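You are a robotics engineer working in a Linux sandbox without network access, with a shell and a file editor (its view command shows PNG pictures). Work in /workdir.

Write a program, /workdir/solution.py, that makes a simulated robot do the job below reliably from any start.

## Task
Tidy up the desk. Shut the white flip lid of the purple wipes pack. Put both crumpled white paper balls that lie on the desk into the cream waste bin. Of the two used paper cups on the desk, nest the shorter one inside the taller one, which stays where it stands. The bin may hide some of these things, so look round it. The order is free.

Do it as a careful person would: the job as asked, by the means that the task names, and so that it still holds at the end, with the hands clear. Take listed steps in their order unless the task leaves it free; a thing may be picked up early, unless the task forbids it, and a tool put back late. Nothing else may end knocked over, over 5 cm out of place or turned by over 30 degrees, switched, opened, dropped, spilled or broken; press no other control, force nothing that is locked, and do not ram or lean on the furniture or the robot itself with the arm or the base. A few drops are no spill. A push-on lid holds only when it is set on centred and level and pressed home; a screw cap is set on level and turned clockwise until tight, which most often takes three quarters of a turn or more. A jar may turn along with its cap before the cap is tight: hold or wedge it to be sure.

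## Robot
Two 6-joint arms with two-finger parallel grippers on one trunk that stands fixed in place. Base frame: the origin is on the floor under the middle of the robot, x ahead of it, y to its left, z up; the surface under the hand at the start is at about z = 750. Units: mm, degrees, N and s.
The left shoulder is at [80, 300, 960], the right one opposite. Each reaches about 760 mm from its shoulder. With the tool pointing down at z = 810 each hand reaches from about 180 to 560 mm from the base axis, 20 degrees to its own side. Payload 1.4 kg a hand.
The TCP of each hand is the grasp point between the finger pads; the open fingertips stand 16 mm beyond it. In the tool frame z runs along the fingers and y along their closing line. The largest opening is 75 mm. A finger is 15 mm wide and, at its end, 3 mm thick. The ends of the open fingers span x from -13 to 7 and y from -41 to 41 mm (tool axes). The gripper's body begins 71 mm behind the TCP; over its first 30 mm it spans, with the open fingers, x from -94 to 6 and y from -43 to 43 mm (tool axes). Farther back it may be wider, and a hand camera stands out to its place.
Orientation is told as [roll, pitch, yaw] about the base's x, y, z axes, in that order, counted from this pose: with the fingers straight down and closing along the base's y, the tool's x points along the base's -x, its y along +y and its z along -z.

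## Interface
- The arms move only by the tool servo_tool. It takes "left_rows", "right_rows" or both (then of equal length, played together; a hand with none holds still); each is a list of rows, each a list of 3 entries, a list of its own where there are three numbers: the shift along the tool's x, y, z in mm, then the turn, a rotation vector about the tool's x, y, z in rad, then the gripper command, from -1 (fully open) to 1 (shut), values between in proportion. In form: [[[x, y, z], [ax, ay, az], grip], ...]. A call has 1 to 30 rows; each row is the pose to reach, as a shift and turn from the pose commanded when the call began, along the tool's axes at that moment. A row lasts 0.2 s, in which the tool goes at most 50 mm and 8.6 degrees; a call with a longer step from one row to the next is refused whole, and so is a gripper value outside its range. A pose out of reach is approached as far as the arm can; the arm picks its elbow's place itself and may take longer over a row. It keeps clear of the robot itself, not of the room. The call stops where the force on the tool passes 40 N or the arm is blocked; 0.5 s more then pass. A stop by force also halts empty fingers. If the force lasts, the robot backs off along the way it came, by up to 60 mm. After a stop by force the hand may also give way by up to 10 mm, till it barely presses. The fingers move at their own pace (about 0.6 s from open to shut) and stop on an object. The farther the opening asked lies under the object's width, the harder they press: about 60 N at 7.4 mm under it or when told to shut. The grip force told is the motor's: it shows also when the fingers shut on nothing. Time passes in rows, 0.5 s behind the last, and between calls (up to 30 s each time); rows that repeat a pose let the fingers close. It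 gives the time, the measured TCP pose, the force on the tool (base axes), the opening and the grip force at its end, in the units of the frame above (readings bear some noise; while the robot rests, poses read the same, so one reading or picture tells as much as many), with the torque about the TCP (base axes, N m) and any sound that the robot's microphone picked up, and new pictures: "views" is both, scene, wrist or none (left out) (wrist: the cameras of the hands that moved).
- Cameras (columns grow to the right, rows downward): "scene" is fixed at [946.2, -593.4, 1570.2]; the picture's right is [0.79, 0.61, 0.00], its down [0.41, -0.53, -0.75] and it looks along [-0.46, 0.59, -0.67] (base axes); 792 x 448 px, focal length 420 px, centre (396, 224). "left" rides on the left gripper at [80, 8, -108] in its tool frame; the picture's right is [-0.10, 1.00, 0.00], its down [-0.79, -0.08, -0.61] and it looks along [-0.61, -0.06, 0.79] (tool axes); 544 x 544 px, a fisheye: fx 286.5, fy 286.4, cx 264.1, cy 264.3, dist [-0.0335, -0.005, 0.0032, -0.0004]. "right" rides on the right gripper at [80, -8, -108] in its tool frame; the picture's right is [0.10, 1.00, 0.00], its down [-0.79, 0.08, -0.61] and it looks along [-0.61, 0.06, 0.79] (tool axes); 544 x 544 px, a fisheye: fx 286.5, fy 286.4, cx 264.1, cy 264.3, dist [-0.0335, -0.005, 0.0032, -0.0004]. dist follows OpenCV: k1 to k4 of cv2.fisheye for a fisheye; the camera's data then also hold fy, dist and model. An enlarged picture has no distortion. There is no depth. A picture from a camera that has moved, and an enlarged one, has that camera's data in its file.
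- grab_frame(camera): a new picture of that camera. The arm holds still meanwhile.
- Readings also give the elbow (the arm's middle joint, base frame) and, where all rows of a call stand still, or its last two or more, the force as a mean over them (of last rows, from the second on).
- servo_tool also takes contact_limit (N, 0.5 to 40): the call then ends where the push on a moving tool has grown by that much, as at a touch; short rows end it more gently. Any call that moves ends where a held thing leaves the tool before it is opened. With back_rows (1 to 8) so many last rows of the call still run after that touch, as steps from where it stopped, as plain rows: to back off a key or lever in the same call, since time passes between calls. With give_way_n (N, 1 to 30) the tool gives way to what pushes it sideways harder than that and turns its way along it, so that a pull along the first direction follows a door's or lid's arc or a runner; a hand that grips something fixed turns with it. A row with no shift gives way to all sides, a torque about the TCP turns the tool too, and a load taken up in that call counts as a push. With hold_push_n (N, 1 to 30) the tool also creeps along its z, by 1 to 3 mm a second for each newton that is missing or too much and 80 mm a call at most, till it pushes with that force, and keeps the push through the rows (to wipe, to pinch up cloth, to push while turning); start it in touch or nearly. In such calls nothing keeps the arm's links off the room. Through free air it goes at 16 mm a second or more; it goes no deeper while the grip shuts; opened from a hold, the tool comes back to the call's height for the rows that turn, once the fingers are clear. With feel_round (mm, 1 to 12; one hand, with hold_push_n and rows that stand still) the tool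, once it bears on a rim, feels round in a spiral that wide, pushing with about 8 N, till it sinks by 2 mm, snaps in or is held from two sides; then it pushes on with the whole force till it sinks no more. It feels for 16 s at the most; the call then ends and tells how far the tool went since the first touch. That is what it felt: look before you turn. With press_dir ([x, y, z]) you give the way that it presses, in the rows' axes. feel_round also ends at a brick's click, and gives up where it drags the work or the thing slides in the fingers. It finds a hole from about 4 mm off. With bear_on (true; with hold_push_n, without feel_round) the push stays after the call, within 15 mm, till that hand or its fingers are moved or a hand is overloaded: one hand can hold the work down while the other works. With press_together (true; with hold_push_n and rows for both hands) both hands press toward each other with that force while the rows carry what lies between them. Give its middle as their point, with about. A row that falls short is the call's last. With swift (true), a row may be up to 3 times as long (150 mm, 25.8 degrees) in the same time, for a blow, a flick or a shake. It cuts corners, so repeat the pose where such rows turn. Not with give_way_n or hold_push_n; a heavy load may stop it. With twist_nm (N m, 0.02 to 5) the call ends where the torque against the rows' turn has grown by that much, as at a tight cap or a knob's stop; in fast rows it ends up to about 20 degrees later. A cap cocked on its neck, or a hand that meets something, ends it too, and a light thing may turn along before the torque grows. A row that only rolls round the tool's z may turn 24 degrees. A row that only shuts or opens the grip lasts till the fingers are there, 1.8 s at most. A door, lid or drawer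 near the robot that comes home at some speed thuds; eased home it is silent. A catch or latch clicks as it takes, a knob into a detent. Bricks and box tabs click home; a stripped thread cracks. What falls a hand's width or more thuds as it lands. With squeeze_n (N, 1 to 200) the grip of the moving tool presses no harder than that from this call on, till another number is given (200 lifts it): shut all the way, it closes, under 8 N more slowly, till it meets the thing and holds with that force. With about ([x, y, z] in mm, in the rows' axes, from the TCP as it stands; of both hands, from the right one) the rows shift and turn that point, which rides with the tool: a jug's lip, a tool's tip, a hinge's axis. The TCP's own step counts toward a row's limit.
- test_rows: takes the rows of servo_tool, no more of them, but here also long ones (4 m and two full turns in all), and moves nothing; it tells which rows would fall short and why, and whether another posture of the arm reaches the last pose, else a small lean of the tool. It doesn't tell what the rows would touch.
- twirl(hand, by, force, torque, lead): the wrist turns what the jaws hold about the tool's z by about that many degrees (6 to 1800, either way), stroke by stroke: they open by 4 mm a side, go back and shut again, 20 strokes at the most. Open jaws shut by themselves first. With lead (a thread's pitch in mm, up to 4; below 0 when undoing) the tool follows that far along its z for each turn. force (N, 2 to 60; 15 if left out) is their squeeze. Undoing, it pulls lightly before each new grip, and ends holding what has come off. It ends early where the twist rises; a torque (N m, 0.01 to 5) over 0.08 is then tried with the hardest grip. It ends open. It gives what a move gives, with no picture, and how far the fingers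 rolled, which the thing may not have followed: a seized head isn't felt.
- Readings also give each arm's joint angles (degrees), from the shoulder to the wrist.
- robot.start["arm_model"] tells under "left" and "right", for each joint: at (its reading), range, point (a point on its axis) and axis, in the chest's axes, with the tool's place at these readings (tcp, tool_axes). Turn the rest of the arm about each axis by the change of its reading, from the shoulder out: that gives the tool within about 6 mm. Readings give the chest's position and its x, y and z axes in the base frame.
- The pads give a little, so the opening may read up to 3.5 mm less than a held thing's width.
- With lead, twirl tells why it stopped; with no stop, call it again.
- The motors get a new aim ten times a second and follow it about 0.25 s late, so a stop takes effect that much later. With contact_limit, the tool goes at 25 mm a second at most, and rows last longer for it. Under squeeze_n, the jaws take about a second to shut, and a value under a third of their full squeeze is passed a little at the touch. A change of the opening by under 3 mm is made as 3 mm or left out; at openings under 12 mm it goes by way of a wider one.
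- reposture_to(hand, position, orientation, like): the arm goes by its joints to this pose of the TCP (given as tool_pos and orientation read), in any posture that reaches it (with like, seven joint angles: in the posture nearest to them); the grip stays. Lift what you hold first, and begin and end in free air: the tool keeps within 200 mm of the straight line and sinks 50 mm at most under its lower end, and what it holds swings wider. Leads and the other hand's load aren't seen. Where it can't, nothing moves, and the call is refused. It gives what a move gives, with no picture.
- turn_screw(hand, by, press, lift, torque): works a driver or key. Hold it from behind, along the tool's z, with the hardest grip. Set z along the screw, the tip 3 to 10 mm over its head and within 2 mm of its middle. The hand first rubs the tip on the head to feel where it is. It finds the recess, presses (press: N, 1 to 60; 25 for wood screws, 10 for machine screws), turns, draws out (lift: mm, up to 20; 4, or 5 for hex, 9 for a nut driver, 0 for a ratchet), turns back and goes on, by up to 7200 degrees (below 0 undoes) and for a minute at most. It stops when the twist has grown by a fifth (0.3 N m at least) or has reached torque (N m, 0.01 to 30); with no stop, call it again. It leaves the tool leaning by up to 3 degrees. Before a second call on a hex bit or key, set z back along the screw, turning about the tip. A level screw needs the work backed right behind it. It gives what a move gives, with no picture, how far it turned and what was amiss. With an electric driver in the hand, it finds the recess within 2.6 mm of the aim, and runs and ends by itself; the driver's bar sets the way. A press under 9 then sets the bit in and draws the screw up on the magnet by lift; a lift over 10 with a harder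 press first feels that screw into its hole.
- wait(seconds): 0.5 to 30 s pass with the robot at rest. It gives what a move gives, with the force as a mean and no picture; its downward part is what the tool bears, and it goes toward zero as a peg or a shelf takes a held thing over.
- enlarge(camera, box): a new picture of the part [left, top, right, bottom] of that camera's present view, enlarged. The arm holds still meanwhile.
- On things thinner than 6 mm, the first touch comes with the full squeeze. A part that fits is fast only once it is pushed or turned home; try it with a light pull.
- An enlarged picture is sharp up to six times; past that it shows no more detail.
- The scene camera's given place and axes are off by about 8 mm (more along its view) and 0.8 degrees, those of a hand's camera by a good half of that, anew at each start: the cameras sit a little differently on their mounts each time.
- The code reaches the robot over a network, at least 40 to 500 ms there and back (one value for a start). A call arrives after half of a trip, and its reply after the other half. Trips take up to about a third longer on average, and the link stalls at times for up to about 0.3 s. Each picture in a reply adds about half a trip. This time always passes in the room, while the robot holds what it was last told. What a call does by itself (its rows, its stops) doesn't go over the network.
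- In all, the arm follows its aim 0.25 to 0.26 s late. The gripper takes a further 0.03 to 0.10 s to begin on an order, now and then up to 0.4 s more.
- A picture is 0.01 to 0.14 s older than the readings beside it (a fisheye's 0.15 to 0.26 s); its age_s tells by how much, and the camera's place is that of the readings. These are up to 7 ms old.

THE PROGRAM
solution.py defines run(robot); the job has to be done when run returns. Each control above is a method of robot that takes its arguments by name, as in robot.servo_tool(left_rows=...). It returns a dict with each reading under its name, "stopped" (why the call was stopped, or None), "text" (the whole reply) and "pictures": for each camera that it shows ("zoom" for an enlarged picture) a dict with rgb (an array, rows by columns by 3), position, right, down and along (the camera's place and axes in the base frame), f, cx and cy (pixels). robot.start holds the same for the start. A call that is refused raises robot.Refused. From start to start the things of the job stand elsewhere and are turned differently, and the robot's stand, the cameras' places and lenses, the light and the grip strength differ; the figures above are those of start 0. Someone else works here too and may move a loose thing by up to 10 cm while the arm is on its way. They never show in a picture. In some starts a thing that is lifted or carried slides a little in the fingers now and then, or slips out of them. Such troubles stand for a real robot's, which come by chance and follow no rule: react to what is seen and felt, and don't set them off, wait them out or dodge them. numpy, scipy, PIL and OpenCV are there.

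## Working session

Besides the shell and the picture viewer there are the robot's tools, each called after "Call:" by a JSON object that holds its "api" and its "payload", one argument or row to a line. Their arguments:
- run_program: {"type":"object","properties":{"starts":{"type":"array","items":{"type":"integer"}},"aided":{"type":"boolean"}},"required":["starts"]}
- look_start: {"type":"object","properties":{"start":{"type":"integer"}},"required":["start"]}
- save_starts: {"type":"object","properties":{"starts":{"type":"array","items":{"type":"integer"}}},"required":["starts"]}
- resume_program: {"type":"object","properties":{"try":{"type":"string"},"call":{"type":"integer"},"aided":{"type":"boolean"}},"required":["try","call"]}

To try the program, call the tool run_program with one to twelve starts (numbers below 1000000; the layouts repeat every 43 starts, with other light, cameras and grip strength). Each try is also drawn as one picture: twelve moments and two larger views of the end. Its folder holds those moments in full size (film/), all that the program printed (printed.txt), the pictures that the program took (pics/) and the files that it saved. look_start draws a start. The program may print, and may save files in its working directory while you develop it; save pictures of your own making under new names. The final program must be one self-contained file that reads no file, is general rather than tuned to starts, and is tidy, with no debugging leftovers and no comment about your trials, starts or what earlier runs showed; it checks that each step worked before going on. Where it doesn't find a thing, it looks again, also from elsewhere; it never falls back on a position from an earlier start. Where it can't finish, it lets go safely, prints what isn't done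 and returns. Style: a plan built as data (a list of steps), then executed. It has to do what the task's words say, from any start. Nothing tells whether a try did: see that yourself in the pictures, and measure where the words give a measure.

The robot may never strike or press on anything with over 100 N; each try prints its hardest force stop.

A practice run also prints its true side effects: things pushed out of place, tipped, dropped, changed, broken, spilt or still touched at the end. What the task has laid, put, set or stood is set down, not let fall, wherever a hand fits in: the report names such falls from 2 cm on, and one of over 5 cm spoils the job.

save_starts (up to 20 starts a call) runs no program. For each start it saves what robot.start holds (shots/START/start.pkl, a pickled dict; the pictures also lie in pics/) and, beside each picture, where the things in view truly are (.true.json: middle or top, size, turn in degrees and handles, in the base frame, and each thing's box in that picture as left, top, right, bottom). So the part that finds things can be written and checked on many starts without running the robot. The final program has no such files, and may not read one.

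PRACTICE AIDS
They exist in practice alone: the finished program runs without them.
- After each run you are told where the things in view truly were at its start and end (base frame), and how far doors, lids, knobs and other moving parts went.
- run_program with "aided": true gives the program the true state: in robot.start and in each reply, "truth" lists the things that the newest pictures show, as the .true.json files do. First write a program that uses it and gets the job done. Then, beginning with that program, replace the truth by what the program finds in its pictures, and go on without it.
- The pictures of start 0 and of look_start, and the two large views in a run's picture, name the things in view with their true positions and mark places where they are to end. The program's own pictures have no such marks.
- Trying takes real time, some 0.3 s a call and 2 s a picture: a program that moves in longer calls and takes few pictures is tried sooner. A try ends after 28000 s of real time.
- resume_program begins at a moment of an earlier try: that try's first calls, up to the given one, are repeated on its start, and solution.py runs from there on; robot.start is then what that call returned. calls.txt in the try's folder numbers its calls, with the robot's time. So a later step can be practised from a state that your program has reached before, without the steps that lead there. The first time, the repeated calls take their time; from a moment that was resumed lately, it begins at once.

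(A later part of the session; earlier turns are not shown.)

```bash
cd /workdir; cat src/10_head.py src/20_view.py src/30_find.py
```

```text
"""Tidy the desk: shut the wipes lid, bin both paper balls, nest the paper cups.

All places are kept in the desk frame, which is the base frame as the scene camera sees it.
Each arm learns where its hand truly is in that frame by matching the grain of the desk between
its own camera and the scene camera.  Units: mm, degrees, N.
"""
from collections import namedtuple
from dataclasses import dataclass, field
from functools import cached_property

import cv2
import numpy as np
from scipy.ndimage import map_coordinates
from scipy.optimize import least_squares
from scipy.spatial.transform import Rotation

DESK = 750.0
UP = np.array([0.0, 0.0, 1.0])
WORK_AREA = np.array([[290.0, -590.0], [910.0, 450.0]])

# Cups and bin are open cones: radii of the foot, of the wall's top and of the rim's crest.
Cone = namedtuple("Cone", "foot wall rim bead height")
SHORT_CUP = Cone(foot=25.5, wall=34.5, rim=35.5, bead=1.5, height=98.0)
TALL_CUP = Cone(foot=25.5, wall=34.5, rim=35.5, bead=1.5, height=115.0)
BIN = Cone(foot=92.0, wall=114.0, rim=116.0, bead=5.0, height=255.0)


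class Failed(Exception):
    """A step did not work out; it may be tried again."""


# ---------------------------------------------------------------- geometry

def rot(axis, angle):
    """Rotation matrices about a coordinate axis (0, 1, 2), for one angle or an array of them."""
    angle = np.radians(np.asarray(angle, float))
    i, j = (axis + 1) % 3, (axis + 2) % 3
    matrix = np.zeros(angle.shape + (3, 3))
    matrix[..., axis, axis] = 1
    matrix[..., i, i] = matrix[..., j, j] = np.cos(angle)
    matrix[..., j, i] = np.sin(angle)
    matrix[..., i, j] = -np.sin(angle)
    return matrix


def turn(vector):
    return Rotation.from_rotvec(vector, degrees=True).as_matrix()


def turn_of(matrix):
    return Rotation.from_matrix(matrix).as_rotvec(degrees=True)


def attitude(yaw, tilt, roll=0.0):
    """Tool axes for fingers that head along yaw, are tilted up from straight down, and rolled."""
    return rot(2, yaw) @ rot(1, 180.0 - np.asarray(tilt, float)) @ rot(2, roll)


def heading(yaw):
    return rot(2, yaw)[..., 0]


def bearing(vector):
    return np.degrees(np.arctan2(vector[..., 1], vector[..., 0]))


def apply(matrix, vector):
    return (matrix @ np.asarray(vector, float)[..., None])[..., 0]


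def norm(vector):
    return np.linalg.norm(vector, axis=-1)


def unit(vector):
    return vector / (norm(vector)[..., None] + 1e-12)


def grid(*axes):
    """All combinations of the given values, one a row."""
    return np.stack(np.meshgrid(*axes, indexing="ij"), -1).reshape(-1, len(axes)).astype(float)


def span(reach, step):
    return np.arange(-(reach // step), reach // step + 1) * step


def at_height(place, height):
    return np.array([place[0], place[1], DESK + height])


def blur(image, sigma):
    return cv2.GaussianBlur(image, (0, 0), sigma)


def disc(radius):
    size = 2 * max(int(round(radius)), 1) + 1
    return cv2.getStructuringElement(cv2.MORPH_ELLIPSE, (size, size))


# ---------------------------------------------------------------- pictures

class View:
    """A picture, the pose of its camera in the desk frame, and which of its pixels are of use."""

    def __init__(self, picture, position=None, axes=None):
        self.lens = picture
        self.rgb = picture["rgb"].astype(np.float32)
        self.fisheye = picture.get("model") == "fisheye"
        self.centre = np.array([picture["cx"], picture["cy"]], float)
        self.focal = float(picture["f"])
        if position is None:
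            position = picture["position"]
            axes = Rotation.from_matrix(np.c_[picture["right"], picture["down"], picture["along"]]).as_matrix()
        self.position, self.axes = np.array(position, float), axes
        self.usable = np.zeros(self.rgb.shape[:2], np.uint8)
        self.usable[2:-2, 2:-2] = 1
        if self.fisheye:
            rows, columns = np.indices(self.usable.shape)
            self.usable[np.hypot(columns - self.centre[0], rows - self.centre[1]) > 1.07 * self.focal] = 0
        self.wood = np.zeros(3, np.float32)

    def _distortion(self, angle):
        return 1 + sum(k * angle ** (2 * n + 2) for n, k in enumerate(self.lens["dist"]))

    def pixels(self, local):
        """Pixels of points that are given in the camera's axes."""
        if not self.fisheye:
            return self.centre + self.focal * local[..., :2] / np.maximum(local[..., 2:], 1e-3)
        off_axis = norm(local[..., :2]) + 1e-9
        angle = np.minimum(np.arctan2(off_axis, local[..., 2]), 1.5)
        return self.centre + self.focal * local[..., :2] * (angle * self._distortion(angle) / off_axis)[..., None]

    def project(self, points):
        return self.pixels((points - self.position) @ self.axes)

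    def rays(self, pixels):
        flat = (np.asarray(pixels, float) - self.centre) / self.focal
        radius = norm(flat)[..., None] + 1e-9
        angle = np.arctan(radius)
        if self.fisheye:
            for _ in range(6):
                angle = radius / self._distortion(angle)
        return np.concatenate([flat / radius * np.sin(angle), np.cos(angle)], -1) @ self.axes.T

    def on_plane(self, pixels, height):
        rays = self.rays(pixels)
        return self.position + rays * (DESK + height - self.position[2]) / np.minimum(rays[..., 2:], -1e-3)

    def scale(self, point):
        """Pixels a millimetre at that point."""
        offset = point - self.position
        return self.focal / (norm(offset) if self.fisheye else np.maximum(offset @ self.axes[:, 2], 1.0))

    def sees(self, points):
        return sample(self.usable, self.project(points), order=0) > 0

    def from_above(self, image, corner, shape, height, step):
        """An image of this view laid on a level plane: rows run along x, columns along y."""
        points = grid(corner[0] + step * np.arange(shape[0]), corner[1] + step * np.arange(shape[1]), [DESK + height])
        pixels = self.project(points).reshape(*shape, 2).clip(-9, 9999).astype(np.float32)
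        return cv2.remap(image.astype(np.float32), pixels[..., 0], pixels[..., 1], cv2.INTER_LINEAR)

    def outline_mask(self, points):
        """The pixels within the convex outline of those points."""
        mask = np.zeros_like(self.usable)
        hull = cv2.convexHull(self.project(points).clip(-3000, 3000).round().astype(np.int32))
        return cv2.fillConvexPoly(mask, hull, 1)

    def hide_spheres(self, centres, radii):
        for pixel, size in zip(self.project(centres), radii * self.scale(centres)):
            if np.abs(pixel).max() < 9000 and size < 2000:
                cv2.circle(self.usable, (int(pixel[0]), int(pixel[1])), int(size) + 1, 0, -1)

    @cached_property
    def _colour(self):
        red, green, blue = np.moveaxis(np.log(blur(self.rgb, 1.1) + 2), -1, 0)
        return np.dstack([red - blue, green - (red + blue) / 2, (red + green + blue) / 3])

    @cached_property
    def light(self):
        return np.log(blur(self.rgb.mean(2), 0.6) + 4)

    @cached_property
    def colour(self):
        """Warmth, greenness and brightness, as logarithms and counted from the desk's own."""
        return self._colour - self.wood

    def wood_colour(self):
        """The colour of the desk as this camera shows it: the commonest warm one on the work area."""
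        points = grid(*[np.arange(low, high, 8) for low, high in WORK_AREA.T], [DESK])
        pixels = self.project(points[self.sees(points)]).round().astype(int)
        colours = self._colour[pixels[:, 1], pixels[:, 0]]
        colours = colours[colours[:, 2] > np.median(colours[:, 2]) - 0.5]
        colours = colours[colours[:, 0] > np.percentile(colours[:, 0], 75) - 0.1]
        colours = colours[colours[:, 1] < np.percentile(colours[:, 1], 35) + 0.025]
        return np.median(colours, 0)

    @cached_property
    def bare(self):
        """The pixels that show the bare desk."""
        warmth, green, bright = np.moveaxis(blur(self.colour, 1.0), -1, 0)
        return (warmth > -0.14) & (np.abs(green) < 0.036) & (bright > -1.0) & (self.usable > 0)


def sample(image, pixels, order=1):
    return map_coordinates(image, [pixels[..., 1], pixels[..., 0]], order=order, mode="nearest")


class DeskMap:
    """The grain of the desk from above, a millimetre a cell, gathered from the scene camera."""

    CORNER, SHAPE = np.array([100, -850]), (1050, 1550)
    WINDOW, PATCH, SEARCH, WARP = 440, 40, 48, 24

    def __init__(self):
        self.grain = np.zeros(self.SHAPE, np.float32)
        self.detail = np.zeros(self.SHAPE, np.float32)

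    @staticmethod
    def grain_of(view, corner, shape):
        known = view.from_above(view.bare, corner, shape, 0, 1) > 0.99
        if view.fisheye:
            points = grid(corner[0] + np.arange(shape[0]), corner[1] + np.arange(shape[1]), [DESK])
            smear = norm(points - view.position) ** 2 / (view.position[2] - DESK) / view.focal
            known &= smear.reshape(shape) < 2.5
        known = cv2.morphologyEx(known.astype(np.uint8), cv2.MORPH_CLOSE, disc(1))
        known = cv2.erode(known, disc(3)).astype(np.float32)

        def smooth(image, sigma):
            return blur(image * known, sigma) / (blur(known, sigma) + 1e-4)

        light = view.from_above(view.light, corner, shape, 0, 1)
        grain = smooth(light, 1.0) - smooth(light, 5.0)
        return known * grain / (np.sqrt(smooth(grain * grain, 12.0)) + 0.004), known > 0

    def add(self, view):
        rows, columns = view.usable.shape
        corners = view.on_plane(grid([0, columns], [0, rows]), 0)[:, :2] - self.CORNER
        low = np.clip(corners.min(0), 0, np.subtract(self.SHAPE, 20)).astype(int)
        high = np.clip(corners.max(0), low + 20, self.SHAPE).astype(int)
        part = np.s_[low[0]:high[0], low[1]:high[1]]
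        grain, known = self.grain_of(view, self.CORNER + low, tuple(high - low))
        better = known & (self.detail[part] < view.focal)
        self.grain[part][better] = grain[better]
        self.detail[part][better] = view.focal

    def register(self, view, doubt):
        """The shift and turn that put a hand camera right, with their covariance, or None.

        doubt is the covariance of the view's present pose."""
        size, patch, search, warp = self.WINDOW, self.PATCH, self.SEARCH, self.WARP
        look = view.axes[:, 2] - 0.5 * view.axes[:, 1]
        middle = view.position[:2] + look[:2] / max(-look[2], 0.6) * (view.position[2] - DESK)
        low = np.clip(middle - size / 2 - self.CORNER, search, np.subtract(self.SHAPE, size + search)).astype(int)
        part = np.s_[low[0] - search:low[0] + size + search, low[1] - search:low[1] + size + search]
        mapped, corner = self.grain[part], self.CORNER + low
        grain, known = self.grain_of(view, corner, (size, size))
        cells = [(i, j) for i in range(0, size, patch) for j in range(0, size, patch)
                 if known[i:i + patch, j:j + patch].mean() > 0.25]
        if len(cells) < 5:
            return None

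        def landing(change, points):
            rays, origin = (points - view.position) @ turn(change[3:]).T, view.position + change[:3]
            return origin[:2] + rays[:, :2] * (DESK - origin[2]) / rays[:, 2:]

        wide = patch + 2 * search
        matches = [np.pad(cv2.matchTemplate(mapped[i:i + wide, j:j + wide], grain[i:i + patch, j:j + patch],
                                            cv2.TM_CCORR), warp) for i, j in cells]
        centres = np.c_[corner + np.array(cells) + patch / 2, np.full(len(cells), DESK)]
        guesses = []
        count = 200 if doubt[4, 4] < 1 else 1500
        for change in np.random.default_rng(0).multivariate_normal(np.zeros(6), 1.5 * doubt, count):
            moves = landing(change, centres) - centres[:, :2]
            usual = np.median(moves, 0)
            shifts = np.clip(moves - usual, -warp, warp).round().astype(int) + warp
            total = sum(m[i:i + 2 * search + 1, j:j + 2 * search + 1] for m, (i, j) in zip(matches, shifts))
            change[:2] += np.subtract(np.unravel_index(total.argmax(), total.shape), search) - usual
            guesses.append((total.max(), change))

        cell = np.argwhere(known[::2, ::3]) * [2, 3]
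        points, values = np.c_[corner + cell, np.full(len(cell), DESK)], grain[cell[:, 0], cell[:, 1]]
        layers = np.dstack([mapped, *np.gradient(mapped), self.detail[part] > 0]).astype(np.float32)
        prior = np.linalg.inv(9 * doubt)

        def refine(change):
            for _ in range(25):
                landed = landing(change, points)
                where = (landed - corner + search).astype(np.float32)[None]
                found = cv2.remap(layers, where[..., 1], where[..., 0], cv2.INTER_LINEAR)[0]
                shared = found[:, 3] > 0.99
                if shared.sum() < 800:
                    return 0.0, change, None
                slopes = np.stack([((landing(change + nudge, points) - landed) * found[:, 1:3]).sum(1) / 1e-3
                                   for nudge in 1e-3 * np.eye(6)], 1)[shared]
                seen, expected = values[shared], found[shared, 0]
                gain = seen @ expected / (expected @ expected)
                misfit = seen - gain * expected
                weight = gain / (8 * misfit.var())
                information = gain * weight * slopes.T @ slopes + prior
                change = change + 1.4 * np.linalg.solve(information, weight * slopes.T @ misfit - prior @ change)
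            return np.corrcoef(seen, expected)[0, 1], change, np.linalg.inv(information)

        guesses.sort(key=lambda guess: -guess[0])
        likeness, change, covariance = max((refine(guess) for _, guess in guesses[:3]), key=lambda fit: fit[0])
        return (change, covariance) if likeness > 0.55 else None


# ---------------------------------------------------------------- finding things

def cone_points(cone, foot, lean=np.eye(3), grow=0.0):
    ring = heading(np.arange(0, 360, 12))
    local = np.r_[ring * (cone.foot + grow) - UP * grow, ring * (cone.rim + cone.bead + grow) + UP * (cone.height + grow)]
    return foot + local @ lean.T


def cone_edges(cone, eye):
    """What an eye (in the cone's own axes) sees of it: points, tangents, and which lie on the rim's crest."""
    toward, away = bearing(eye), norm(eye[:2])
    taper = (cone.wall - cone.foot) / cone.height
    points, tangents = [], []

    def arc(angles, radius, height):
        points.append(heading(angles) * radius + UP * height)
        tangents.append(heading(angles + 90))

    from_above = eye[2] - cone.height > 0.2 * away
    if from_above:
        arc(np.arange(0, 360, 9), cone.rim, cone.height - cone.bead / 2)
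    elif eye[2] < cone.height - 8:
        arc(toward + span(50, 10), cone.rim + cone.bead / 3, cone.height)
    grazing = (cone.foot + taper * eye[2]) / away
    if grazing < 0.8:
        half = np.degrees(np.arccos(grazing))
        heights = np.linspace(0.08, 0.82, 14)[:, None] * cone.height
        for side in (-1, 1):
            outward = heading(toward + side * half)
            points.append(outward * (cone.foot + taper * heights) + UP * heights)
            tangents.append(np.tile(-side * unit(UP + taper * outward), (len(heights), 1)))
        arc(toward + (0 if eye[2] > 0 else 180) + np.linspace(-0.75, 0.75, 14) * half, cone.foot, 0)
    points = np.concatenate(points) if points else np.zeros((0, 3))
    tangents = np.concatenate(tangents) if tangents else np.zeros((0, 3))
    return points, tangents, (np.arange(len(points)) < 40) & from_above


def edge_strength(view, pixels, normals, crest, width):
    """How clearly the picture shows a bright line (crest) or a step of light or warmth at these pixels."""
    across = normals * np.where(crest, width, 1.3)[..., None]
    here, inner, outer = (sample(view.light, pixels + k * across) for k in (0, -1, 1))
    warmth = sample(view.colour[..., 0], pixels + across) - sample(view.colour[..., 0], pixels - across)
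    line = np.minimum(here - inner, here - outer) + 0.5 * (2 * here - inner - outer)
    return np.where(crest, line, np.hypot(inner - outer, 2.5 * warmth))


def fit_cone(views, cone, foot, doubt, lean=np.eye(3), hidden=None):
    """Fit a cone to its edges in the views.  Gives its foot, its lean and the share of edges found.

    doubt tells how far it may be off along x, y, z and leaning about x, y; hidden are the points
    of something that stands before it."""
    doubt = np.asarray(doubt, float)
    free = doubt > 0
    masks = [view.usable if hidden is None else view.usable & (1 - view.outline_mask(hidden)) for view in views]

    def pose(change):
        full = np.zeros(5)
        full[free] = change
        return foot + full[:3], turn([full[3], full[4], 0]) @ lean

    def edges(view, change):
        place, axes = pose(change)
        local, tangents, crest = cone_edges(cone, (view.position - place) @ axes)
        points = place + local @ axes.T
        along = unit(view.project(points + 0.1 * tangents @ axes.T) - view.project(points))
        return local, points, along[:, ::-1] * [1, -1], crest, np.maximum(1.9 * cone.bead * view.scale(points), 1.6)

    change = np.zeros(free.sum())
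    pixel = 1 / max(view.scale(foot + UP * cone.height / 2) for view in views)
    shifts = grid(*[span(reach, max(1.3 * pixel, reach / 12)) for reach in doubt[:3]])
    total = np.zeros(len(shifts))
    for view, mask in zip(views, masks):
        _, points, normals, crest, width = edges(view, change)
        pixels = view.project(points + shifts[:, None])
        strength = edge_strength(view, pixels, normals, crest, width).clip(-0.05, 0.2)
        total += np.where(sample(mask, pixels, order=0) > 0, strength, 0.05).sum(1)
    change[:free[:3].sum()] = shifts[total.argmax()][free[:3]]

    share = 0.0
    for reach in (6, 4, 2.5, 2) if free[3:].any() else (3, 2, 2):
        found, offsets, tried = [], span(reach, 0.2), 0
        for view, mask in zip(views, masks):
            local, points, normals, crest, width = edges(view, change)
            pixels = view.project(points)[:, None] + offsets[:, None] * normals[:, None]
            strength = edge_strength(view, pixels, normals[:, None], crest[:, None], width[:, None])
            best = strength.argmax(1)
            seen = sample(mask, pixels, order=0).min(1) > 0
            keep = seen & (strength.max(1) > 0.05) & (best > 0) & (best < len(offsets) - 1)
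            found.append((view, local[keep], normals[keep], pixels[np.arange(len(best)), best][keep]))
            tried += seen.sum()

        def misfit(trial):
            place, axes = pose(trial)
            gaps = [((view.project(place + local @ axes.T) - pixels) * normals).sum(1)
                    for view, local, normals, pixels in found]
            return np.concatenate(gaps + [trial / doubt[free]])

        fit = least_squares(misfit, change, loss="cauchy", f_scale=0.7)
        change = fit.x
        share = (np.abs(fit.fun[:-len(change)]) < 1.0).sum() / max(tried, 36)
    return (*pose(change), share)


def peaks(score, apart, count, least):
    """The cells of the highest peaks of a score map."""
    score, found = score.astype(np.float32), []
    while len(found) < count and score.max() > least:
        i, j = np.unravel_index(score.argmax(), score.shape)
        found.append(np.array([i, j]))
        cv2.circle(score, (int(j), int(i)), int(apart), float(least), -1)
    return found


def rim_candidates(view, cone, count):
    """Feet of cones whose rim, a bright ring, seems to show in the view."""
    step = cone.bead
    margin = int(cone.rim / step) + 5
    inner = ((WORK_AREA[1] - WORK_AREA[0]) / step).astype(int)
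    plane = (WORK_AREA[0] - margin * step, tuple(inner + 2 * margin), cone.height, step)
    light = view.from_above(blur(view.light, max(0.4 * step * view.scale(at_height(WORK_AREA.mean(0), 0)), 0.3)), *plane)
    known = view.from_above(view.usable, *plane) > 0.99
    score = np.zeros(inner, np.float32)
    for outward in heading(np.arange(0, 360, 7.5))[:, :2]:
        corners = [margin + np.round(outward * (cone.rim / step + k)).astype(int) for k in (-2.6, 0, 2.6)]
        parts = [np.s_[i:i + inner[0], j:j + inner[1]] for i, j in corners]
        inside, crest, outside = (light[part] for part in parts)
        score += np.minimum(crest - inside, crest - outside).clip(-0.04, 0.1) * (known[parts[0]] & known[parts[2]]) / 48
    return [at_height(WORK_AREA[0] + step * cell, 0) for cell in peaks(score, cone.rim / step, count, 0.015)]


def share_inside(view, points, pixels_wanted):
    inside = (view.outline_mask(points) & view.usable) > 0
    return pixels_wanted[inside].mean() if inside.any() else 0.0


def find_bin(view):
    """The foot of the cream bin, or None."""
    warmth, green, _ = np.moveaxis(view.colour, -1, 0)
    cream = (green > 0.025) & (warmth > -0.22)
    fits = [fit_cone([view], BIN, foot, [10, 10, 0, 0, 0]) for foot in rim_candidates(view, BIN, 4)]
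    fits = [(share, foot) for foot, _, share in fits
            if share > 0.35 and share_inside(view, cone_points(BIN, foot), cream) > 0.7]
    return max(fits, key=lambda fit: fit[0])[1] if fits else None
```

```bash
cd /workdir; cat dev/t_dims.py dev/base.py dev/kin.py dev/feas.py dev/truth.py dev/table.py dev/mont.py dev/ov.py dev/build.sh dev/fing.py
```

```text
import sys,pickle,os
sys.path.insert(0,'/workdir/dev')
from sol import *; from truth import things; from mont import mont; from ov import bright
import sol
np.set_printoptions(precision=1,suppress=True,linewidth=200)
def show(v,cone,foot,lean=np.eye(3),im=None,col=(0,0,255)):
    im=bright(v.lens['rgb']) if im is None else im
    P=foot+cone_edges(cone,(v.position-foot)@lean)[0]@lean.T
    for u in v.project(P): cv2.circle(im,(int(u[0]*8),int(u[1]*8)),5,col,-1,cv2.LINE_AA,3)
    return im
if __name__=='__main__':
  L=pickle.load(open('runs/003_start0/log.pkl','rb')); v=View(L[1][1]['pictures']['zoom'])
  for rf in (23,24,25,25.5,26,27):
    for rw in (33.5,34.5,35.5):
        c=TALL_CUP._replace(foot=rf,wall=rw); f,l,s=fit_cone([v],c,np.array([674,-156,750.]),[25,25,0,0,0]); print(rf,rw,f,round(s,2),end=' | ')
    print()
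  f,l,s=fit_cone([v],TALL_CUP,np.array([674,-156,750.]),[25,25,0,0,0]); a=show(v,TALL_CUP,f)[40:420,280:520]
  ims=[cv2.resize(a,None,fx=2,fy=2)]
  for s in (14,26):
    d=pickle.load(open(f'shots/{s}/start.pkl','rb')); v=View(d['pictures']['scene']); v.wood=v.wood_colour(); f=find_bin(v); print(f)
    u=v.project(f+UP*130).astype(int); ims.append(cv2.resize(show(v,BIN,f)[u[1]-95:u[1]+95,u[0]-80:u[0]+80],None,fx=4,fy=4))
  mont(ims,3,'dev/a.png')
import numpy as np, cv2, pickle
from scipy.spatial.transform import Rotation as Rot
LOG=open('out.txt','a') if __name__!='base' else None
D=np.diag([-1.,1,-1])
def rz(a): return Rot.from_euler('z',a,degrees=True).as_matrix()
def ori(yaw,tilt,roll=0):
    return rz(yaw)@Rot.from_euler('y',-tilt,degrees=True).as_matrix()@D@rz(roll)
def pose(r,h):
    return np.array(r[h+'_tool_pos']),Rot.from_euler('xyz',r[h+'_orientation'],degrees=True).as_matrix()@D
class B:
    def __init__(s,robot):
        s.robot=robot; s.r=robot.start; s.g={'left':-1,'right':-1}; s.log=[]
    def rec(s,tag,r):
        s.log.append((tag,r))
    def dump(s): pickle.dump(s.log,open('log.pkl','wb'))
    def show(s,h,tag=''):
        r=s.r
        print(tag,file=LOG,end=' '); print('t',r['time'],r[h+'_tool_pos'],r[h+'_orientation'],'F',r[h+'_force'],'w',r[h+'_gripper_width'],r[h+'_gripper_force'],'q',r[h+'_joint angles'],r['stopped'], r.get('sound',''),file=LOG,flush=True)
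    def move(s,h,p,R=None,grip=None,step=30,astep=7,hold=1,**kw):
        p0,R0=pose(s.r,h)
        if R is None: R=R0
        if grip is not None: s.g[h]=grip
        d=R0.T@(np.array(p)-p0); w=Rot.from_matrix(R0.T@R).as_rotvec()
        n=int(max(1,np.ceil(np.linalg.norm(d)/step),np.ceil(np.degrees(np.linalg.norm(w))/astep)))
        n=min(n,30-hold)
        rows=[[(d*k/n).tolist(),(w*k/n).tolist(),s.g[h]] for k in list(range(1,n+1))+[n]*hold]
        s.r=s.robot.servo_tool(**{h+'_rows':rows},**kw)
        s.show(h,'move %s'%np.round(p))
        return s.r
    def grip(s,h,g,n=4,**kw):
        s.g[h]=g
        s.r=s.robot.servo_tool(**{h+'_rows':[[[0,0,0],[0,0,0],g]]*n},**kw); s.show(h,'grip'); return s.r
    def zoom(s,p,half=80,tag='zoom'):
        c=s.robot.start['pictures']['scene']; v=np.array(p)-c['position']; z=v@c['along']
        u=c['cx']+c['f']*(v@c['right'])/z; w=c['cy']+c['f']*(v@c['down'])/z; a=half*c['f']/z
        box=[int(max(0,u-a)),int(max(0,w-a)),int(min(792,u+a)),int(min(448,w+a))]
        r=s.robot.enlarge(camera='scene',box=box); s.rec(tag,r); return r
    def grab(s,cam,tag='grab'):
        r=s.robot.grab_frame(camera=cam); s.rec(tag,r); return r
import numpy as np, pickle
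from scipy.spatial.transform import Rotation as Rot
from scipy.optimize import least_squares
d=pickle.load(open('/workdir/shots/0/start.pkl','rb'))
class Arm:
    def __init__(s,m):
        idx=[0,1,3,4,5,6]
        s.at=np.array(m['at'])[idx]; s.rng=np.array(m['range'])[idx]
        s.pt=np.array(m['point'])[idx]+[0,0,960]; s.ax=np.array(m['axis'])[idx]
        s.ax/=np.linalg.norm(s.ax,axis=1)[:,None]
        s.tcp=np.array(m['tcp'])+[0,0,960]; s.R0=Rot.from_matrix(np.array(m['tool_axes']).T).as_matrix()
    def fk(s,q):
        R=np.eye(3);t=np.zeros(3);pts=[]
        for i in range(6):
            pts.append(R@s.pt[i]+t)
            Ri=Rot.from_rotvec(s.ax[i]*np.radians(q[i]-s.at[i])).as_matrix()
            t=t+R@(s.pt[i]-Ri@s.pt[i]); R=R@Ri
        return R@s.tcp+t,R@s.R0,np.array(pts)
    def ik(s,p,R,q0=None):
        def f(q):
            pp,RR,_=s.fk(q); return np.r_[pp-p,200*Rot.from_matrix(RR@R.T).as_rotvec()]
        r=least_squares(f,s.at if q0 is None else q0,bounds=(s.rng[:,0],s.rng[:,1]))
        return r.x,np.linalg.norm(r.fun)
D=np.diag([-1.,1,-1])
def ori(yaw,tilt,roll=0):
    return Rot.from_euler('z',yaw,degrees=True).as_matrix()@Rot.from_euler('y',-tilt,degrees=True).as_matrix()@D@Rot.from_euler('z',roll,degrees=True).as_matrix()
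R_=Arm(d['arm_model']['right']);L_=Arm(d['arm_model']['left'])
if __name__=='__main__':
    np.set_printoptions(precision=0,suppress=True)
    for z in (770,840,900,970,1050):
      for roll in (0,30,45,60,90):
        out=[]
        for tilt in (0,15,30,40,45,50,55,60,70,80,90):
            R=ori(0,tilt,roll); off=44*R[:,0]
            ok=[]
            # planar analytic
            for x in range(150,900,5):
                p=np.array([x,0,z]); j4=p-44*R[:,0]-240.5*R[:,2]
                v=np.array([j4[0]-80,j4[2]-960]); dd=np.linalg.norm(v)
                a,b=264.0,252.2
                if dd>a+b-0.5 or dd<30: continue
                g=np.degrees(np.arccos((a*a+b*b-dd*dd)/(2*a*b)))
                up=np.degrees(np.arctan2(v[1],v[0]))+np.degrees(np.arccos((a*a+dd*dd-b*b)/(2*a*dd)))
                q2=90-up; q3=93.24+(100.5-g); q4=180-tilt-q2-q3
                if 2<=q3<=175 and abs(q4)<=88 and q2>-88: ok.append(x)
            out.append(f'{tilt}:{min(ok)}-{max(ok)}' if ok else f'{tilt}:-')
        print(z,roll,' '.join(out))
import sys,numpy as np,os
sys.path.insert(0,'/workdir/dev')
from truth import things
def rot(ax,a):
    a=np.radians(np.asarray(a,float)); c,s=np.cos(a),np.sin(a); i,j=(ax+1)%3,(ax+2)%3
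    R=np.zeros(a.shape+(3,3)); R[...,ax,ax]=1; R[...,i,i]=c; R[...,j,j]=c; R[...,j,i]=s; R[...,i,j]=-s; return R
D=np.diag([-1.,1,-1])
def ori(y,t,r): return rot(2,y)@rot(1,-np.asarray(t,float))@D@rot(2,r)
A_,B_=264.,252.2
def ik(p,R,base=np.array([60,-300,960.])):
    W=p+R@np.array([-44.1,0,-166.2])-base; q1=np.degrees(np.arctan2(W[...,1],W[...,0]))
    L=np.swapaxes(rot(2,q1),-1,-2)@R; z=L[...,2]
    q5=np.degrees(np.arcsin(np.clip(z[...,1],-1,1))); pit=np.degrees(np.arctan2(z[...,0],z[...,2]))%360
    M=np.swapaxes(rot(1,pit)@rot(0,-q5),-1,-2)@L; q6=np.degrees(np.arctan2(M[...,1,0],M[...,0,0]))
    r=np.hypot(W[...,0],W[...,1])-20-74*np.sin(np.radians(pit)); h=W[...,2]-74*np.cos(np.radians(pit)); d=np.hypot(r,h)
    bend=np.degrees(np.arccos(np.clip((d*d-A_**2-B_**2)/(2*A_*B_),-1,1)))
    q2=np.degrees(np.arctan2(r,h)-np.arctan2(B_*np.sin(np.radians(bend)),A_+B_*np.cos(np.radians(bend)))); q3=bend+13.75; q4=pit-q2-q3
    ok=(d<A_+B_-2)&(q3<172)&(abs(q4)<85)&(abs(q5)<85)&(abs(q6)<114)&(q2>-85)&(q2<115)
    Z=rot(2,q1); pl=lambda r,h:base+(Z@np.stack([r+20,0*r,h],-1)[...,None])[...,0]
    E=pl(A_*np.sin(np.radians(q2)),A_*np.cos(np.radians(q2))); J=pl(r,h)
    return ok,E,J,W+base,A_+B_-d
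def hand(w):
    F=[(4,1.5,12,3),(-2,1.5,12,3),(3,2.5,0,4),(-12,2.5,0,4),(1,4,-14,6),(-13,4,-14,6),(-24,4,-14,6),(-2,8,-33,9),(-20,8,-33,9),(-38,8,-33,9),(-5,11,-52,12),(-28,11,-52,12),(-55,11,-52,12),(-6,13,-70,13),(-31,13,-70,13),(-56,13,-70,13),(-82,13,-70,13)]
    S=[(x,s*(y+w/2),z,r) for x,y,z,r in F for s in(1,-1)]+[(x,y,-88,17) for x in(-10,-44,-78) for y in(-30,0,30)]+[(-44,0,-120,33),(-85,0,-120,22),(-44,0,-166,40),(84,-8,-113,16),(60,-6,-116,7),(40,-4,-118,7),(20,-2,-120,7)]
    return np.array(S,float)
def cone(P,c,r0,r1,h):
    z=P[...,2]-750; r=np.hypot(P[...,0]-c[0],P[...,1]-c[1])-(r0+(r1-r0)*np.clip(z/h,0,1)); up=z-h
    return np.where((r>0)&(up>0),np.hypot(r,up),np.maximum(r,up))
def clear(p,R,obs,w=75):
    ok,E,J,W,slack=ik(p,R); S=hand(w); P=p[:,None]+np.einsum('nij,kj->nki',R,S[:,:3]); rad=S[:,3]
    P=np.concatenate([P,J[:,None],((J+W)/2)[:,None]]+[(J+(E-J)*k)[:,None] for k in(.25,.5,.75)],1); rad=np.r_[rad,45,42,38,36,36]
    desk=(P[...,2]-750-rad).min(1); c=np.full(len(p),99.)
    for o in obs: c=np.minimum(c,(cone(P,*o)-rad).min(1))
    return ok,desk,c,slack
if __name__=='__main__':
  G=np.stack(np.meshgrid(np.arange(-70,71,5),np.arange(0,76,3),np.arange(-90,91,6),indexing='ij'),-1).reshape(-1,3).astype(float); R=ori(*G.T)
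  for s in range(31):
    T=things(s); g=lambda n:[np.array(t['centre']) for t in T if t['name']==n]
    ball=[b for b in g('paper ball') if b[1]<0][0]; S=g('used paper cup')[0]; Tl=g('tall used paper cup')[0]; bn=g('waste bin')[0]
    out=[]
    for withS in(1,0):
        obs=[(bn,95,122,255),(Tl,27,37,115)]+[(S,27,37,98)]*withS
        best=None
        for dz in(0,6):
            p=ball+[0,0,dz]-8*R[:,:,2]; k=ik(p,R)[0]&(abs(R[:,2,1])<.5); idx=np.nonzero(k)[0]
            ok,desk,c,slack=clear(p[idx],R[idx],obs); sc=np.minimum(np.minimum(desk*1.5,c),15)-np.abs(R[idx,2,1])*8-dz*.2; i=sc.argmax()
            if best is None or sc[i]>best[0]: best=(sc[i],G[idx[i]],dz,desk[i],c[i],slack[i],np.degrees(np.arcsin(R[idx[i],2,1])))
        out.append('%s dz%d desk %.0f obs %.0f slack %.0f inc %.0f'%best[1:])
        if best[4]>10: break
    print(s,ball[:2],'S',S[:2],'T',Tl[:2],' || '.join(out))
import json, pickle, glob, sys
def things(s):
    out={}
    for c in ('scene','left','right'):
        for t in json.load(open(f'/workdir/shots/{s}/pics/000_{c}.true.json'))['things']:
            k=(t['name'],tuple(t['centre']))
            out.setdefault(k,dict(t,seen=''))['seen']+=c[0]
    return list(out.values())
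if __name__=='__main__':
  for s in map(int,sys.argv[1:]):
    d=pickle.load(open(f'/workdir/shots/{s}/start.pkl','rb'))
    print(s,'cam',d['pictures']['scene']['position'],round(d['pictures']['scene']['f']),d['left_tool_pos'],d['right_tool_pos'],d['chest position'])
    for t in sorted(things(s),key=lambda t:t['name']):
        if t['name']=='wet wipe': continue
        c=[int(x) for x in t['centre']]
        if t['name']=='wipes lid': print('   lid',c,t['pivot'],t['axis'],t['now'],t['handles'],t['seen'])
        elif t['name']=='paper ball': print('   ball',c,t.get('top_z'),t.get('size'),t['seen'])
        else: print('  ',t['name'],c,t.get('size'),t.get('yaw'),t.get('foot_top_z'),t['seen'])
import sys,pickle,os
sys.path.insert(0,'/workdir/dev')
from truth import things
import numpy as np
for s in sorted(map(int,os.listdir('/workdir/shots'))):
    if len(sys.argv)>1 and str(s) not in sys.argv[1:]: continue
    d=pickle.load(open(f'/workdir/shots/{s}/start.pkl','rb'))
    T=things(s)
    g=lambda n:[t for t in T if t['name']==n]
    f=lambda t:'(%d,%d)'%tuple(t['centre'][:2])
    lid=g('wipes lid')[0]
    print(s,'cam',d['pictures']['scene']['position'].round().astype(int),'bin',f(g('waste bin')[0]),'S',f(g('used paper cup')[0]),'T',f(g('tall used paper cup')[0]),'balls',*[f(t) for t in g('paper ball')],'pack',f(g('wet wipes pack')[0]),g('wet wipes pack')[0]['yaw'],lid['now'],g('waste bin')[0]['foot_top_z'][0])
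import sys, cv2, numpy as np
def mont(ims, cols, out):
    h=max(i.shape[0] for i in ims); w=max(i.shape[1] for i in ims)
    rows=(len(ims)+cols-1)//cols
    M=np.zeros((rows*h,cols*w,3),np.uint8)
    for k,i in enumerate(ims):
        r,c=divmod(k,cols); M[r*h:r*h+i.shape[0],c*w:c*w+i.shape[1]]=i
    cv2.imwrite(out,M)
import sys,pickle,cv2,numpy as np
sys.path.insert(0,'/workdir/dev')
from cam import *; from mont import mont; from truth import things
def bright(rgb): return (np.clip(rgb[:,:,::-1]/255.,0,1)**0.65*255).astype(np.uint8).copy()
def draw(im,c,P,col=(0,0,255),p=None,R=None):
    for u in proj(c,P,p,R):
        if np.all(np.abs(u)<3000): cv2.circle(im,(int(u[0]*8),int(u[1]*8)),6,col,-1,cv2.LINE_AA,3)
if __name__=='__main__':
    L=pickle.load(open(sys.argv[1]+'/log.pkl','rb')); T=things(0); ims=[]
    for k,(h,r) in enumerate(L):
        if h=='start' or k not in(1,2,4,5,7,9,12,13,15,18,20,22): continue
        c=r['pictures'][h]; im=bright(c['rgb'])
        for t in T:
            M=model(t)
            if M is not None: draw(im,c,M)
        cv2.putText(im,str(k),(5,25),0,0.9,(0,255,255),2); ims.append(cv2.resize(im,(450,450),interpolation=cv2.INTER_AREA))
    mont(ims,4,'dev/a.png')
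#!/bin/bash
# build.sh [tail files]: solution.py = src/* + tails ; dev/sol.py = src/* only
cd /workdir; cat src/*.py > dev/sol.py; cat src/*.py "$@" > solution.py; python3 -m py_compile solution.py
import sys,pickle,cv2,numpy as np,os
sys.path.insert(0,'/workdir/dev')
from cam import *; from base import pose; from ov import bright; from mont import mont
from scipy.ndimage import map_coordinates
from scipy.sparse import lil_matrix
np.set_printoptions(precision=1,suppress=True,linewidth=200)
def rays(c,uv):
    x=(uv[:,0]-c['cx'])/c['f'];y=(uv[:,1]-c['cy'])/c['fy'];td=np.hypot(x,y);t=td.copy();k=c['dist']
    for _ in range(8): t=td/(1+k[0]*t**2+k[1]*t**4+k[2]*t**6+k[3]*t**8)
    return np.c_[np.sin(t)*x/td,np.sin(t)*y/td,np.cos(t)]
data=[]
for s in sorted(map(int,os.listdir('shots'))):
    d=pickle.load(open(f'shots/{s}/start.pkl','rb'))
    for h in('left','right'):
        c=d['pictures'][h]; p,R=pose(d,h); g=cv2.GaussianBlur(np.sqrt(c['rgb'].astype(np.float32).mean(2)),(0,0),.8)
        data.append(dict(s=s,h=h,c=c,p=R.T@(c['position']-p),R=R.T@camR(c),g=g,w=d[h+'_gripper_width']))
print([ (e['p'],e['c']['f'],e['c']['cx']) for e in data[:6]])
e=data[0]; px=lambda a:(np.array(a,float)-[0,484])/2.2+[60,200]-.5
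def hit(uv,ax,val):
    d=rays(e['c'],uv)@e['R'].T; return e['p']+d*((val-e['p'][ax])/d[:,ax])[:,None]
inner=hit(px([[607,541],[603,565],[611,660],[630,835]]),1,37.5); outer=hit(px([[615,542],[640,578],[665,612],[740,680],[808,738]]),0,7)
V=np.r_[inner[::-1],outer]; print(V)
SEG=[(0,1,14),(1,2,8),(2,3,3),(3,4,1),(4,5,5),(5,6,5),(6,7,8),(7,8,8)]
def pts(V):
    P=np.concatenate([V[a]+(V[b]-V[a])*((np.arange(n)+.5)/n)[:,None] for a,b,n in SEG]); T=np.concatenate([np.tile((V[b]-V[a])/np.linalg.norm(V[b]-V[a]),(n,1)) for a,b,n in SEG])
    return np.r_[P,P*[1,-1,1]],np.r_[T,-T*[1,-1,1]]
def look(e,x,P): return proj(e['c'],P,e['p']+x[:3],e['R']@Rot.from_rotvec(np.radians(x[3:])).as_matrix())
def normals(e,x,P,T):
    u=look(e,x,P); t=look(e,x,P+T*.1)-u; return u,np.c_[t[:,1],-t[:,0]]/np.linalg.norm(t,axis=1)[:,None]
samp=lambda g,u:map_coordinates(g,np.moveaxis(u,-1,0)[::-1],order=1)
P,T=pts(V); X=[]
for e in data:
    u,n=normals(e,np.zeros(6),P,T); G=np.stack(np.meshgrid(np.arange(-13,13.1,1),np.arange(-13,13.1,1),np.arange(-16,16.1,2)),-1).reshape(-1,3)
    U=proj(e['c'],(P[None]-G[:,None]).reshape(-1,3),e['p'],e['R']).reshape(len(G),-1,2)
    sc=np.clip(samp(e['g'],U+2*n)-samp(e['g'],U-2*n),-1,2).mean(1); X.append(np.r_[G[sc.argmax()],0,0,0])
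X=np.array(X); V0=V.copy()
for it in range(4):
    P,T=pts(V); E=[]
    for e,x in zip(data,X):
        u,n=normals(e,x,P,T); s=np.arange(-3,3.01,.1); U=u[:,None]+s[None,:,None]*n[:,None]
        gr=samp(e['g'],U+n[:,None])-samp(e['g'],U-n[:,None]); E.append((u+s[gr.argmax(1)][:,None]*n,n,gr.max(1)>.6))
    def res(z):
        V=z[:27].reshape(9,3); P,T=pts(V); X=z[27:].reshape(-1,6)
        return np.concatenate([np.r_[((look(e,x,P)-q)*n).sum(1)*ok*2,x/[4,4,5,.45,.45,.45]] for e,x,(q,n,ok) in zip(data,X,E)]+[(V[:4,1]-37.5)*5,(V-V0).ravel()/2])
    m=len(P)+6; S=lil_matrix((m*len(data)+31,27+6*len(data))); S[:,:27]=1
    for i in range(len(data)): S[i*m:i*m+m,27+6*i:33+6*i]=1
    r=least_squares(res,np.r_[V.ravel(),X.ravel()],jac_sparsity=S,loss='soft_l1',max_nfev=25); V=r.x[:27].reshape(9,3); X=r.x[27:].reshape(-1,6)
    print('med',np.median(np.abs(r.fun))/2,'mean',X.mean(0),X[::2].mean(0),X[1::2].mean(0),'sd',X.std(0))
print(V.round(1).tolist()); 
for e,x in zip(data,X):
    if e['s'] in(0,14,26): print(e['s'],e['h'],x)
print(np.abs(X).max(0))
ims=[]
for k in (1,9,0,28):
    e=data[k]; im=cv2.resize(bright(e['c']['rgb'])[200:420,60:460],None,fx=2.2,fy=2.2,interpolation=cv2.INTER_CUBIC)
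    for u in (look(e,X[k],pts(V)[0])-[60,200]+.5)*2.2: cv2.circle(im,tuple(u.astype(int).tolist()),1,(0,0,255),-1)
    ims.append(im)
mont(ims[:2],2,'dev/a.png')
```

```bash
cd /workdir; cat dev/fitmodel.py dev/feas2.py; python dev/table.py; cat shots/0/pics/000_scene.true.json | head -c 3000
```

```text
import sys,pickle,numpy as np
sys.path.insert(0,'/workdir/dev')
from reg import *; from kin import Arm
np.set_printoptions(precision=1,suppress=True,linewidth=200)
def twists(arm,q):
    R=np.eye(3);t=np.zeros(3);o=[]
    for i in range(6):
        o.append((R@arm.pt[i]+t,R@arm.ax[i]))
        Ri=Rot.from_rotvec(arm.ax[i]*np.radians(q[i]-arm.at[i])).as_matrix()
        t=t+R@(arm.pt[i]-Ri@arm.pt[i]); R=R@Ri
    return o
for run in sys.argv[1:]:
    L=pickle.load(open(run+'/log.pkl','rb'))
    for h in('right','left'):
        arm=Arm(L[0][1]['arm_model'][h]); obs=[]; prev=None
        for t,r in L:
            if t!=h or r['tag']=='touch': continue
            c=r['pictures'][h]; tcp,Rt=pose(r,h); p=np.array(c['position']); R=camR(c); best=None
            for pit in ((3,0,-2,5) if prev is None else (None,)):
                w0=prev if pit is None else Rot.from_rotvec(np.radians([0,pit,0])).as_matrix()
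                p1=tcp+[0,0,-3]+w0@(p-tcp); R1=w0@R; o=register(c,r['pictures']['zoom'],p1,R1)
                if o and o[0]>.6 and (best is None or o[0]>best[0][0]): best=(o,p1,R1)
            if best is None: continue
            (ncc,n,x,cov),p1,R1=best; Rn=Rot.from_rotvec(x[3:]).as_matrix()@R1; prev=Rn@R.T
            if n<2500: continue
            q=np.array(r[h+'_joint angles'])[[0,1,3,4,5,6]]
            obs.append(dict(q=q,p=p,R=R,tcp=tcp,Rt=Rt,P=p1+x[:3],Rn=Rn,fk=arm.fk(q)))
        def pred(z,o):
            dq=z[:6]; p0,R0,_=o['fk']; p1,R1,_=arm.fk(o['q']+dq); dR=R1@R0.T
            p=p1+dR@(o['p']+o['Rt']@z[6:9]-p0); R=dR@o['R']@Rot.from_rotvec(np.radians(z[9:12])).as_matrix()
            Z=Rot.from_rotvec([0,0,np.radians(z[14])]).as_matrix(); c0=np.array([550,0,750.])
            return c0+(Z@(p-c0))*(1+z[15]/100)+[z[12],z[13],0],Z@R
        def res(z):
            o_=[]
            for o in obs:
                p,R=pred(z,o); w=Rot.from_matrix(o['Rn']@R.T).as_rotvec(); o_.append(np.r_[o['P']-p+np.cross(w,o['tcp']-o['p']),np.degrees(w)*4])
            return np.r_[np.ravel(o_),z/np.r_[1,1.5,2,3,2,2,4,4,4,.5,.5,.5,15,15,1,1.5]]
        r=least_squares(res,np.zeros(16)); z=r.x; e=r.fun[:-16].reshape(-1,6)/[1,1,1,4,4,4]
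        print(run,h,len(obs),'dq',z[:6],'mount',z[6:12],'frame',z[12:],'rms',np.sqrt((e**2).mean(0)),'fk-read',np.abs([o['fk'][0]-o['tcp'] for o in obs]).max(0))
from feas import *
G=np.stack(np.meshgrid(np.arange(-70,71,5),np.arange(30,86,3),np.arange(-120,121,6),indexing='ij'),-1).reshape(-1,3).astype(float); R=ori(*G.T)
for s in (1,9,17,30,3,10):
    T=things(s); g=lambda n:[np.array(t['centre']) for t in T if t['name']==n]
    ball=[b for b in g('paper ball') if b[1]<0][0]; S=g('used paper cup')[0]; Tl=g('tall used paper cup')[0]; bn=g('waste bin')[0]
    obs=[(bn,95,122,255),(Tl,27,37,115)]+[(S,27,37,98)]*(s in(3,10))
    def best(p,w,cond):
        idx=np.nonzero(ik(p,R)[0]&cond)[0]
        ok,desk,c,slack=clear(p[idx],R[idx],obs,w); sc=np.minimum(desk*1.5,c); i=sc.argmax()
        return sc[i],'%s desk %.0f obs %.0f slack %.0f inc %.0f'%(G[idx[i]],desk[i],c[i],slack[i],np.degrees(np.arcsin(R[idx[i],2,1])))
    for off in (0,6,12,18):
        print(s,'pinch off',off,max(best(ball-8*R[:,:,2]-off*(np.cos(a)*R[:,:,2]+np.sin(a)*R[:,:,0]),75,abs(R[:,2,1])<.77)+(a,) for a in (0,.5,1,1.57))[1:])
    for off in (0,10):
        print(s,'drag',off,best(np.r_[ball[:2],790]+[-off*.7,-off*.7,0]-14*R[:,:,2],0,True)[1])
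0 cam [ 946 -593 1570] bin (477,-80) S (481,-304) T (674,-156) balls (722,-298) (487,205) pack (660,170) -90.0 100.0 750.0
1 cam [1268 -382 1987] bin (539,-101) S (455,-365) T (627,-309) balls (722,-348) (487,155) pack (660,120) -90.0 100.0 750.0
2 cam [1144 -265 2092] bin (441,-36) S (460,-260) T (681,-212) balls (722,-298) (487,205) pack (660,170) -90.0 100.0 750.0
3 cam [1073   46 1783] bin (495,-107) S (619,-328) T (814,-273) balls (722,-298) (487,205) pack (660,170) -90.0 100.0 750.0
4 cam [1158 -188 1684] bin (504,-99) S (483,-402) T (804,-312) balls (722,-348) (487,155) pack (660,120) -90.0 100.0 750.0
5 cam [1147 -288 1622] bin (559,-8) S (507,-274) T (766,-95) balls (772,-248) (537,255) pack (710,220) -90.0 100.0 750.0
6 cam [1115   11 1754] bin (513,-76) S (599,-359) T (824,-293) balls (722,-298) (487,205) pack (660,170) -90.0 100.0 750.0
7 cam [ 894 -580 1699] bin (453,-44) S (458,-267) T (825,-281) balls (722,-298) (487,205) pack (660,170) -90.0 100.0 750.0
8 cam [1272 -570 1888] bin (486,-162) S (445,-394) T (712,-169) balls (722,-348) (487,155) pack (660,120) -90.0 100.0 750.0
9 cam [1024 -624 1510] bin (503,-56) S (535,-347) T (687,-276) balls (772,-298) (537,205) pack (710,170) -90.0 100.0 750.0
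10 cam [1127  179 1682] bin (511,-23) S (647,-226) T (757,-123) balls (772,-248) (537,255) pack (710,220) -90.0 100.0 750.0
11 cam [1047 -258 1720] bin (490,-79) S (489,-268) T (693,-161) balls (722,-298) (487,205) pack (660,170) -90.0 100.0 750.0
12 cam [1329  129 1938] bin (457,-32) S (592,-334) T (659,-91) balls (722,-298) (487,205) pack (660,170) -90.0 100.0 750.0
13 cam [1057  -11 1697] bin (400,-118) S (465,-382) T (628,-238) balls (672,-348) (437,155) pack (610,120) -90.0 100.0 750.0
14 cam [1115   81 1692] bin (445,-60) S (468,-278) T (661,-128) balls (722,-298) (487,205) pack (660,170) -90.0 100.0 750.0
15 cam [ 876  346 1759] bin (487,-13) S (453,-311) T (775,-236) balls (672,-248) (437,255) pack (610,220) -90.0 100.0 750.0
16 cam [ 948 -349 1756] bin (480,-50) S (488,-231) T (701,-155) balls (722,-298) (487,205) pack (660,170) -90.0 100.0 750.0
17 cam [1096 -298 1682] bin (504,-69) S (510,-353) T (706,-218) balls (772,-298) (537,205) pack (710,170) -90.0 100.0 750.0
18 cam [1376 -981 2097] bin (515,-54) S (590,-317) T (738,-137) balls (772,-298) (537,205) pack (710,170) -90.0 100.0 750.0
19 cam [1202 -264 1562] bin (524,-20) S (598,-282) T (750,-50) balls (772,-248) (537,255) pack (710,220) -90.0 100.0 750.0
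20 cam [1120   40 1704] bin (482,-18) S (587,-252) T (732,-47) balls (772,-248) (537,255) pack (710,220) -90.0 100.0 750.0
21 cam [ 938 -447 1760] bin (480,-100) S (578,-449) T (621,-275) balls (722,-348) (487,155) pack (660,120) -90.0 100.0 750.0
22 cam [1018  236 1723] bin (513,-130) S (612,-410) T (720,-250) balls (722,-348) (487,155) pack (660,120) -90.0 100.0 750.0
23 cam [1025   42 1742] bin (443,-32) S (410,-358) T (672,-202) balls (722,-298) (487,205) pack (660,170) -90.0 100.0 750.0
24 cam [1002 -269 1721] bin (483,-31) S (389,-223) T (670,-200) balls (672,-298) (437,205) pack (610,170) -90.0 100.0 750.0
25 cam [ 884 -406 1728] bin (444,18) S (543,-285) T (671,-51) balls (722,-248) (487,255) pack (660,220) -90.0 100.0 750.0
26 cam [1185 -608 1907] bin (464,-60) S (496,-407) T (704,-175) balls (722,-298) (487,205) pack (660,170) -90.0 100.0 750.0
27 cam [ 521 -606 1729] bin (444,-42) S (359,-340) T (631,-98) balls (672,-298) (437,205) pack (610,170) -90.0 100.0 750.0
28 cam [1060 -502 1555] bin (515,-24) S (543,-283) T (705,-106) balls (722,-298) (487,205) pack (660,170) -90.0 100.0 750.0
29 cam [1121 -403 1660] bin (490,-75) S (402,-307) T (825,-272) balls (722,-298) (487,205) pack (660,170) -90.0 100.0 750.0
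30 cam [ 954 -507 1674] bin (503,-82) S (547,-411) T (710,-216) balls (772,-298) (537,205) pack (710,170) -90.0 100.0 750.0
43 cam [ 962 -526 1623] bin (477,-80) S (481,-304) T (674,-156) balls (722,-298) (487,205) pack (660,170) -90.0 100.0 750.0
44 cam [1019 -219 1773] bin (539,-101) S (455,-365) T (627,-309) balls (722,-348) (487,155) pack (660,120) -90.0 100.0 750.0
45 cam [ 887 -631 1578] bin (441,-36) S (460,-260) T (681,-212) balls (722,-298) (487,205) pack (660,170) -90.0 100.0 750.0
46 cam [ 994 -675 1515] bin (495,-107) S (619,-328) T (814,-273) balls (722,-298) (487,205) pack (660,170) -90.0 100.0 750.0
47 cam [1020 -604 1584] bin (504,-99) S (483,-402) T (804,-312) balls (722,-348) (487,155) pack (660,120) -90.0 100.0 750.0
48 cam [1248 -564 1885] bin (559,-8) S (507,-274) T (766,-95) balls (772,-248) (537,255) pack (710,220) -90.0 100.0 750.0
49 cam [1009  300 1745] bin (513,-76) S (599,-359) T (824,-293) balls (722,-298) (487,205) pack (660,170) -90.0 100.0 750.0
50 cam [1138  -59 1762] bin (453,-44) S (458,-267) T (825,-281) balls (722,-298) (487,205) pack (660,170) -90.0 100.0 750.0
51 cam [1052 -119 1755] bin (486,-162) S (445,-394) T (712,-169) balls (722,-348) (487,155) pack (660,120) -90.0 100.0 750.0
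{"time_s": 0.0, "things": [{"name": "wipes lid", "centre": [660.0, 204.0, 845.0], "handles": [[660.0, 210.0, 877.0]], "moves": "turns", "axis": [-1.0, 0.0, 0.0], "pivot": [660.0, 199.0, 815.0], "now": 100.0, "shut_open": [0.0, 150.0], "box": [483, 214, 515, 242]}, {"name": "paper ball", "centre": [722.0, -298.0, 773.0], "corners": [[753.0, -303.0, 775.0], [717.0, -265.0, 768.0], [693.0, -291.0, 775.0], [709.0, -332.0, 768.0]], "top_z": 798.0, "box": [380, 390, 415, 430]}, {"name": "waste bin", "centre": [477.0, -80.0, 878.0], "size": [244.0, 240.0, 255.0], "yaw": 95.0, "tilt": 0, "foot_top_z": [750.0, 1005.0], "box": [308, 171, 433, 317]}, {"name": "paper ball", "centre": [487.0, 205.0, 768.0], "corners": [[511.0, 189.0, 773.0], [508.0, 224.0, 767.0], [457.0, 217.0, 765.0], [475.0, 186.0, 769.0]], "top_z": 791.0, "box": [430, 212, 451, 231]}, {"name": "used paper cup", "centre": [481.0, -304.0, 799.0], "size": [74.0, 74.0, 98.0], "yaw": 2.0, "tilt": 0, "foot_top_z": [750.0, 848.0], "box": [284, 307, 323, 360]}, {"name": "tall used paper cup", "centre": [674.0, -156.0, 808.0], "size": [74.0, 74.0, 115.0], "yaw": 152.0, "tilt": 0, "foot_top_z": [750.0, 865.0], "box": [404, 303, 442, 360]}, {"name": "wet wipe", "centre": [660.0, 170.0, 799.0], "corners": [[728.0, 131.0, 800.0], [728.0, 210.0, 801.0], [593.0, 210.0, 801.0], [593.0, 131.0, 800.0]], "top_z": 802.0, "own_corners": [[592.0, 132.0, 798.0], [593.0, 203.0, 802.0], [728.0, 203.0, 802.0], [727.0, 132.0, 798.0]], "lies_open": 0.36, "box": [479, 238, 501, 251]}, {"name": "wet wipes pack", "centre": [660.0, 170.0, 781.0], "size": [98.0, 198.0, 62.0], "yaw": -90.0, "tilt": 0, "foot_top_z": [750.0, 811.0], "box": [447, 224, 530, 285]}]}
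```

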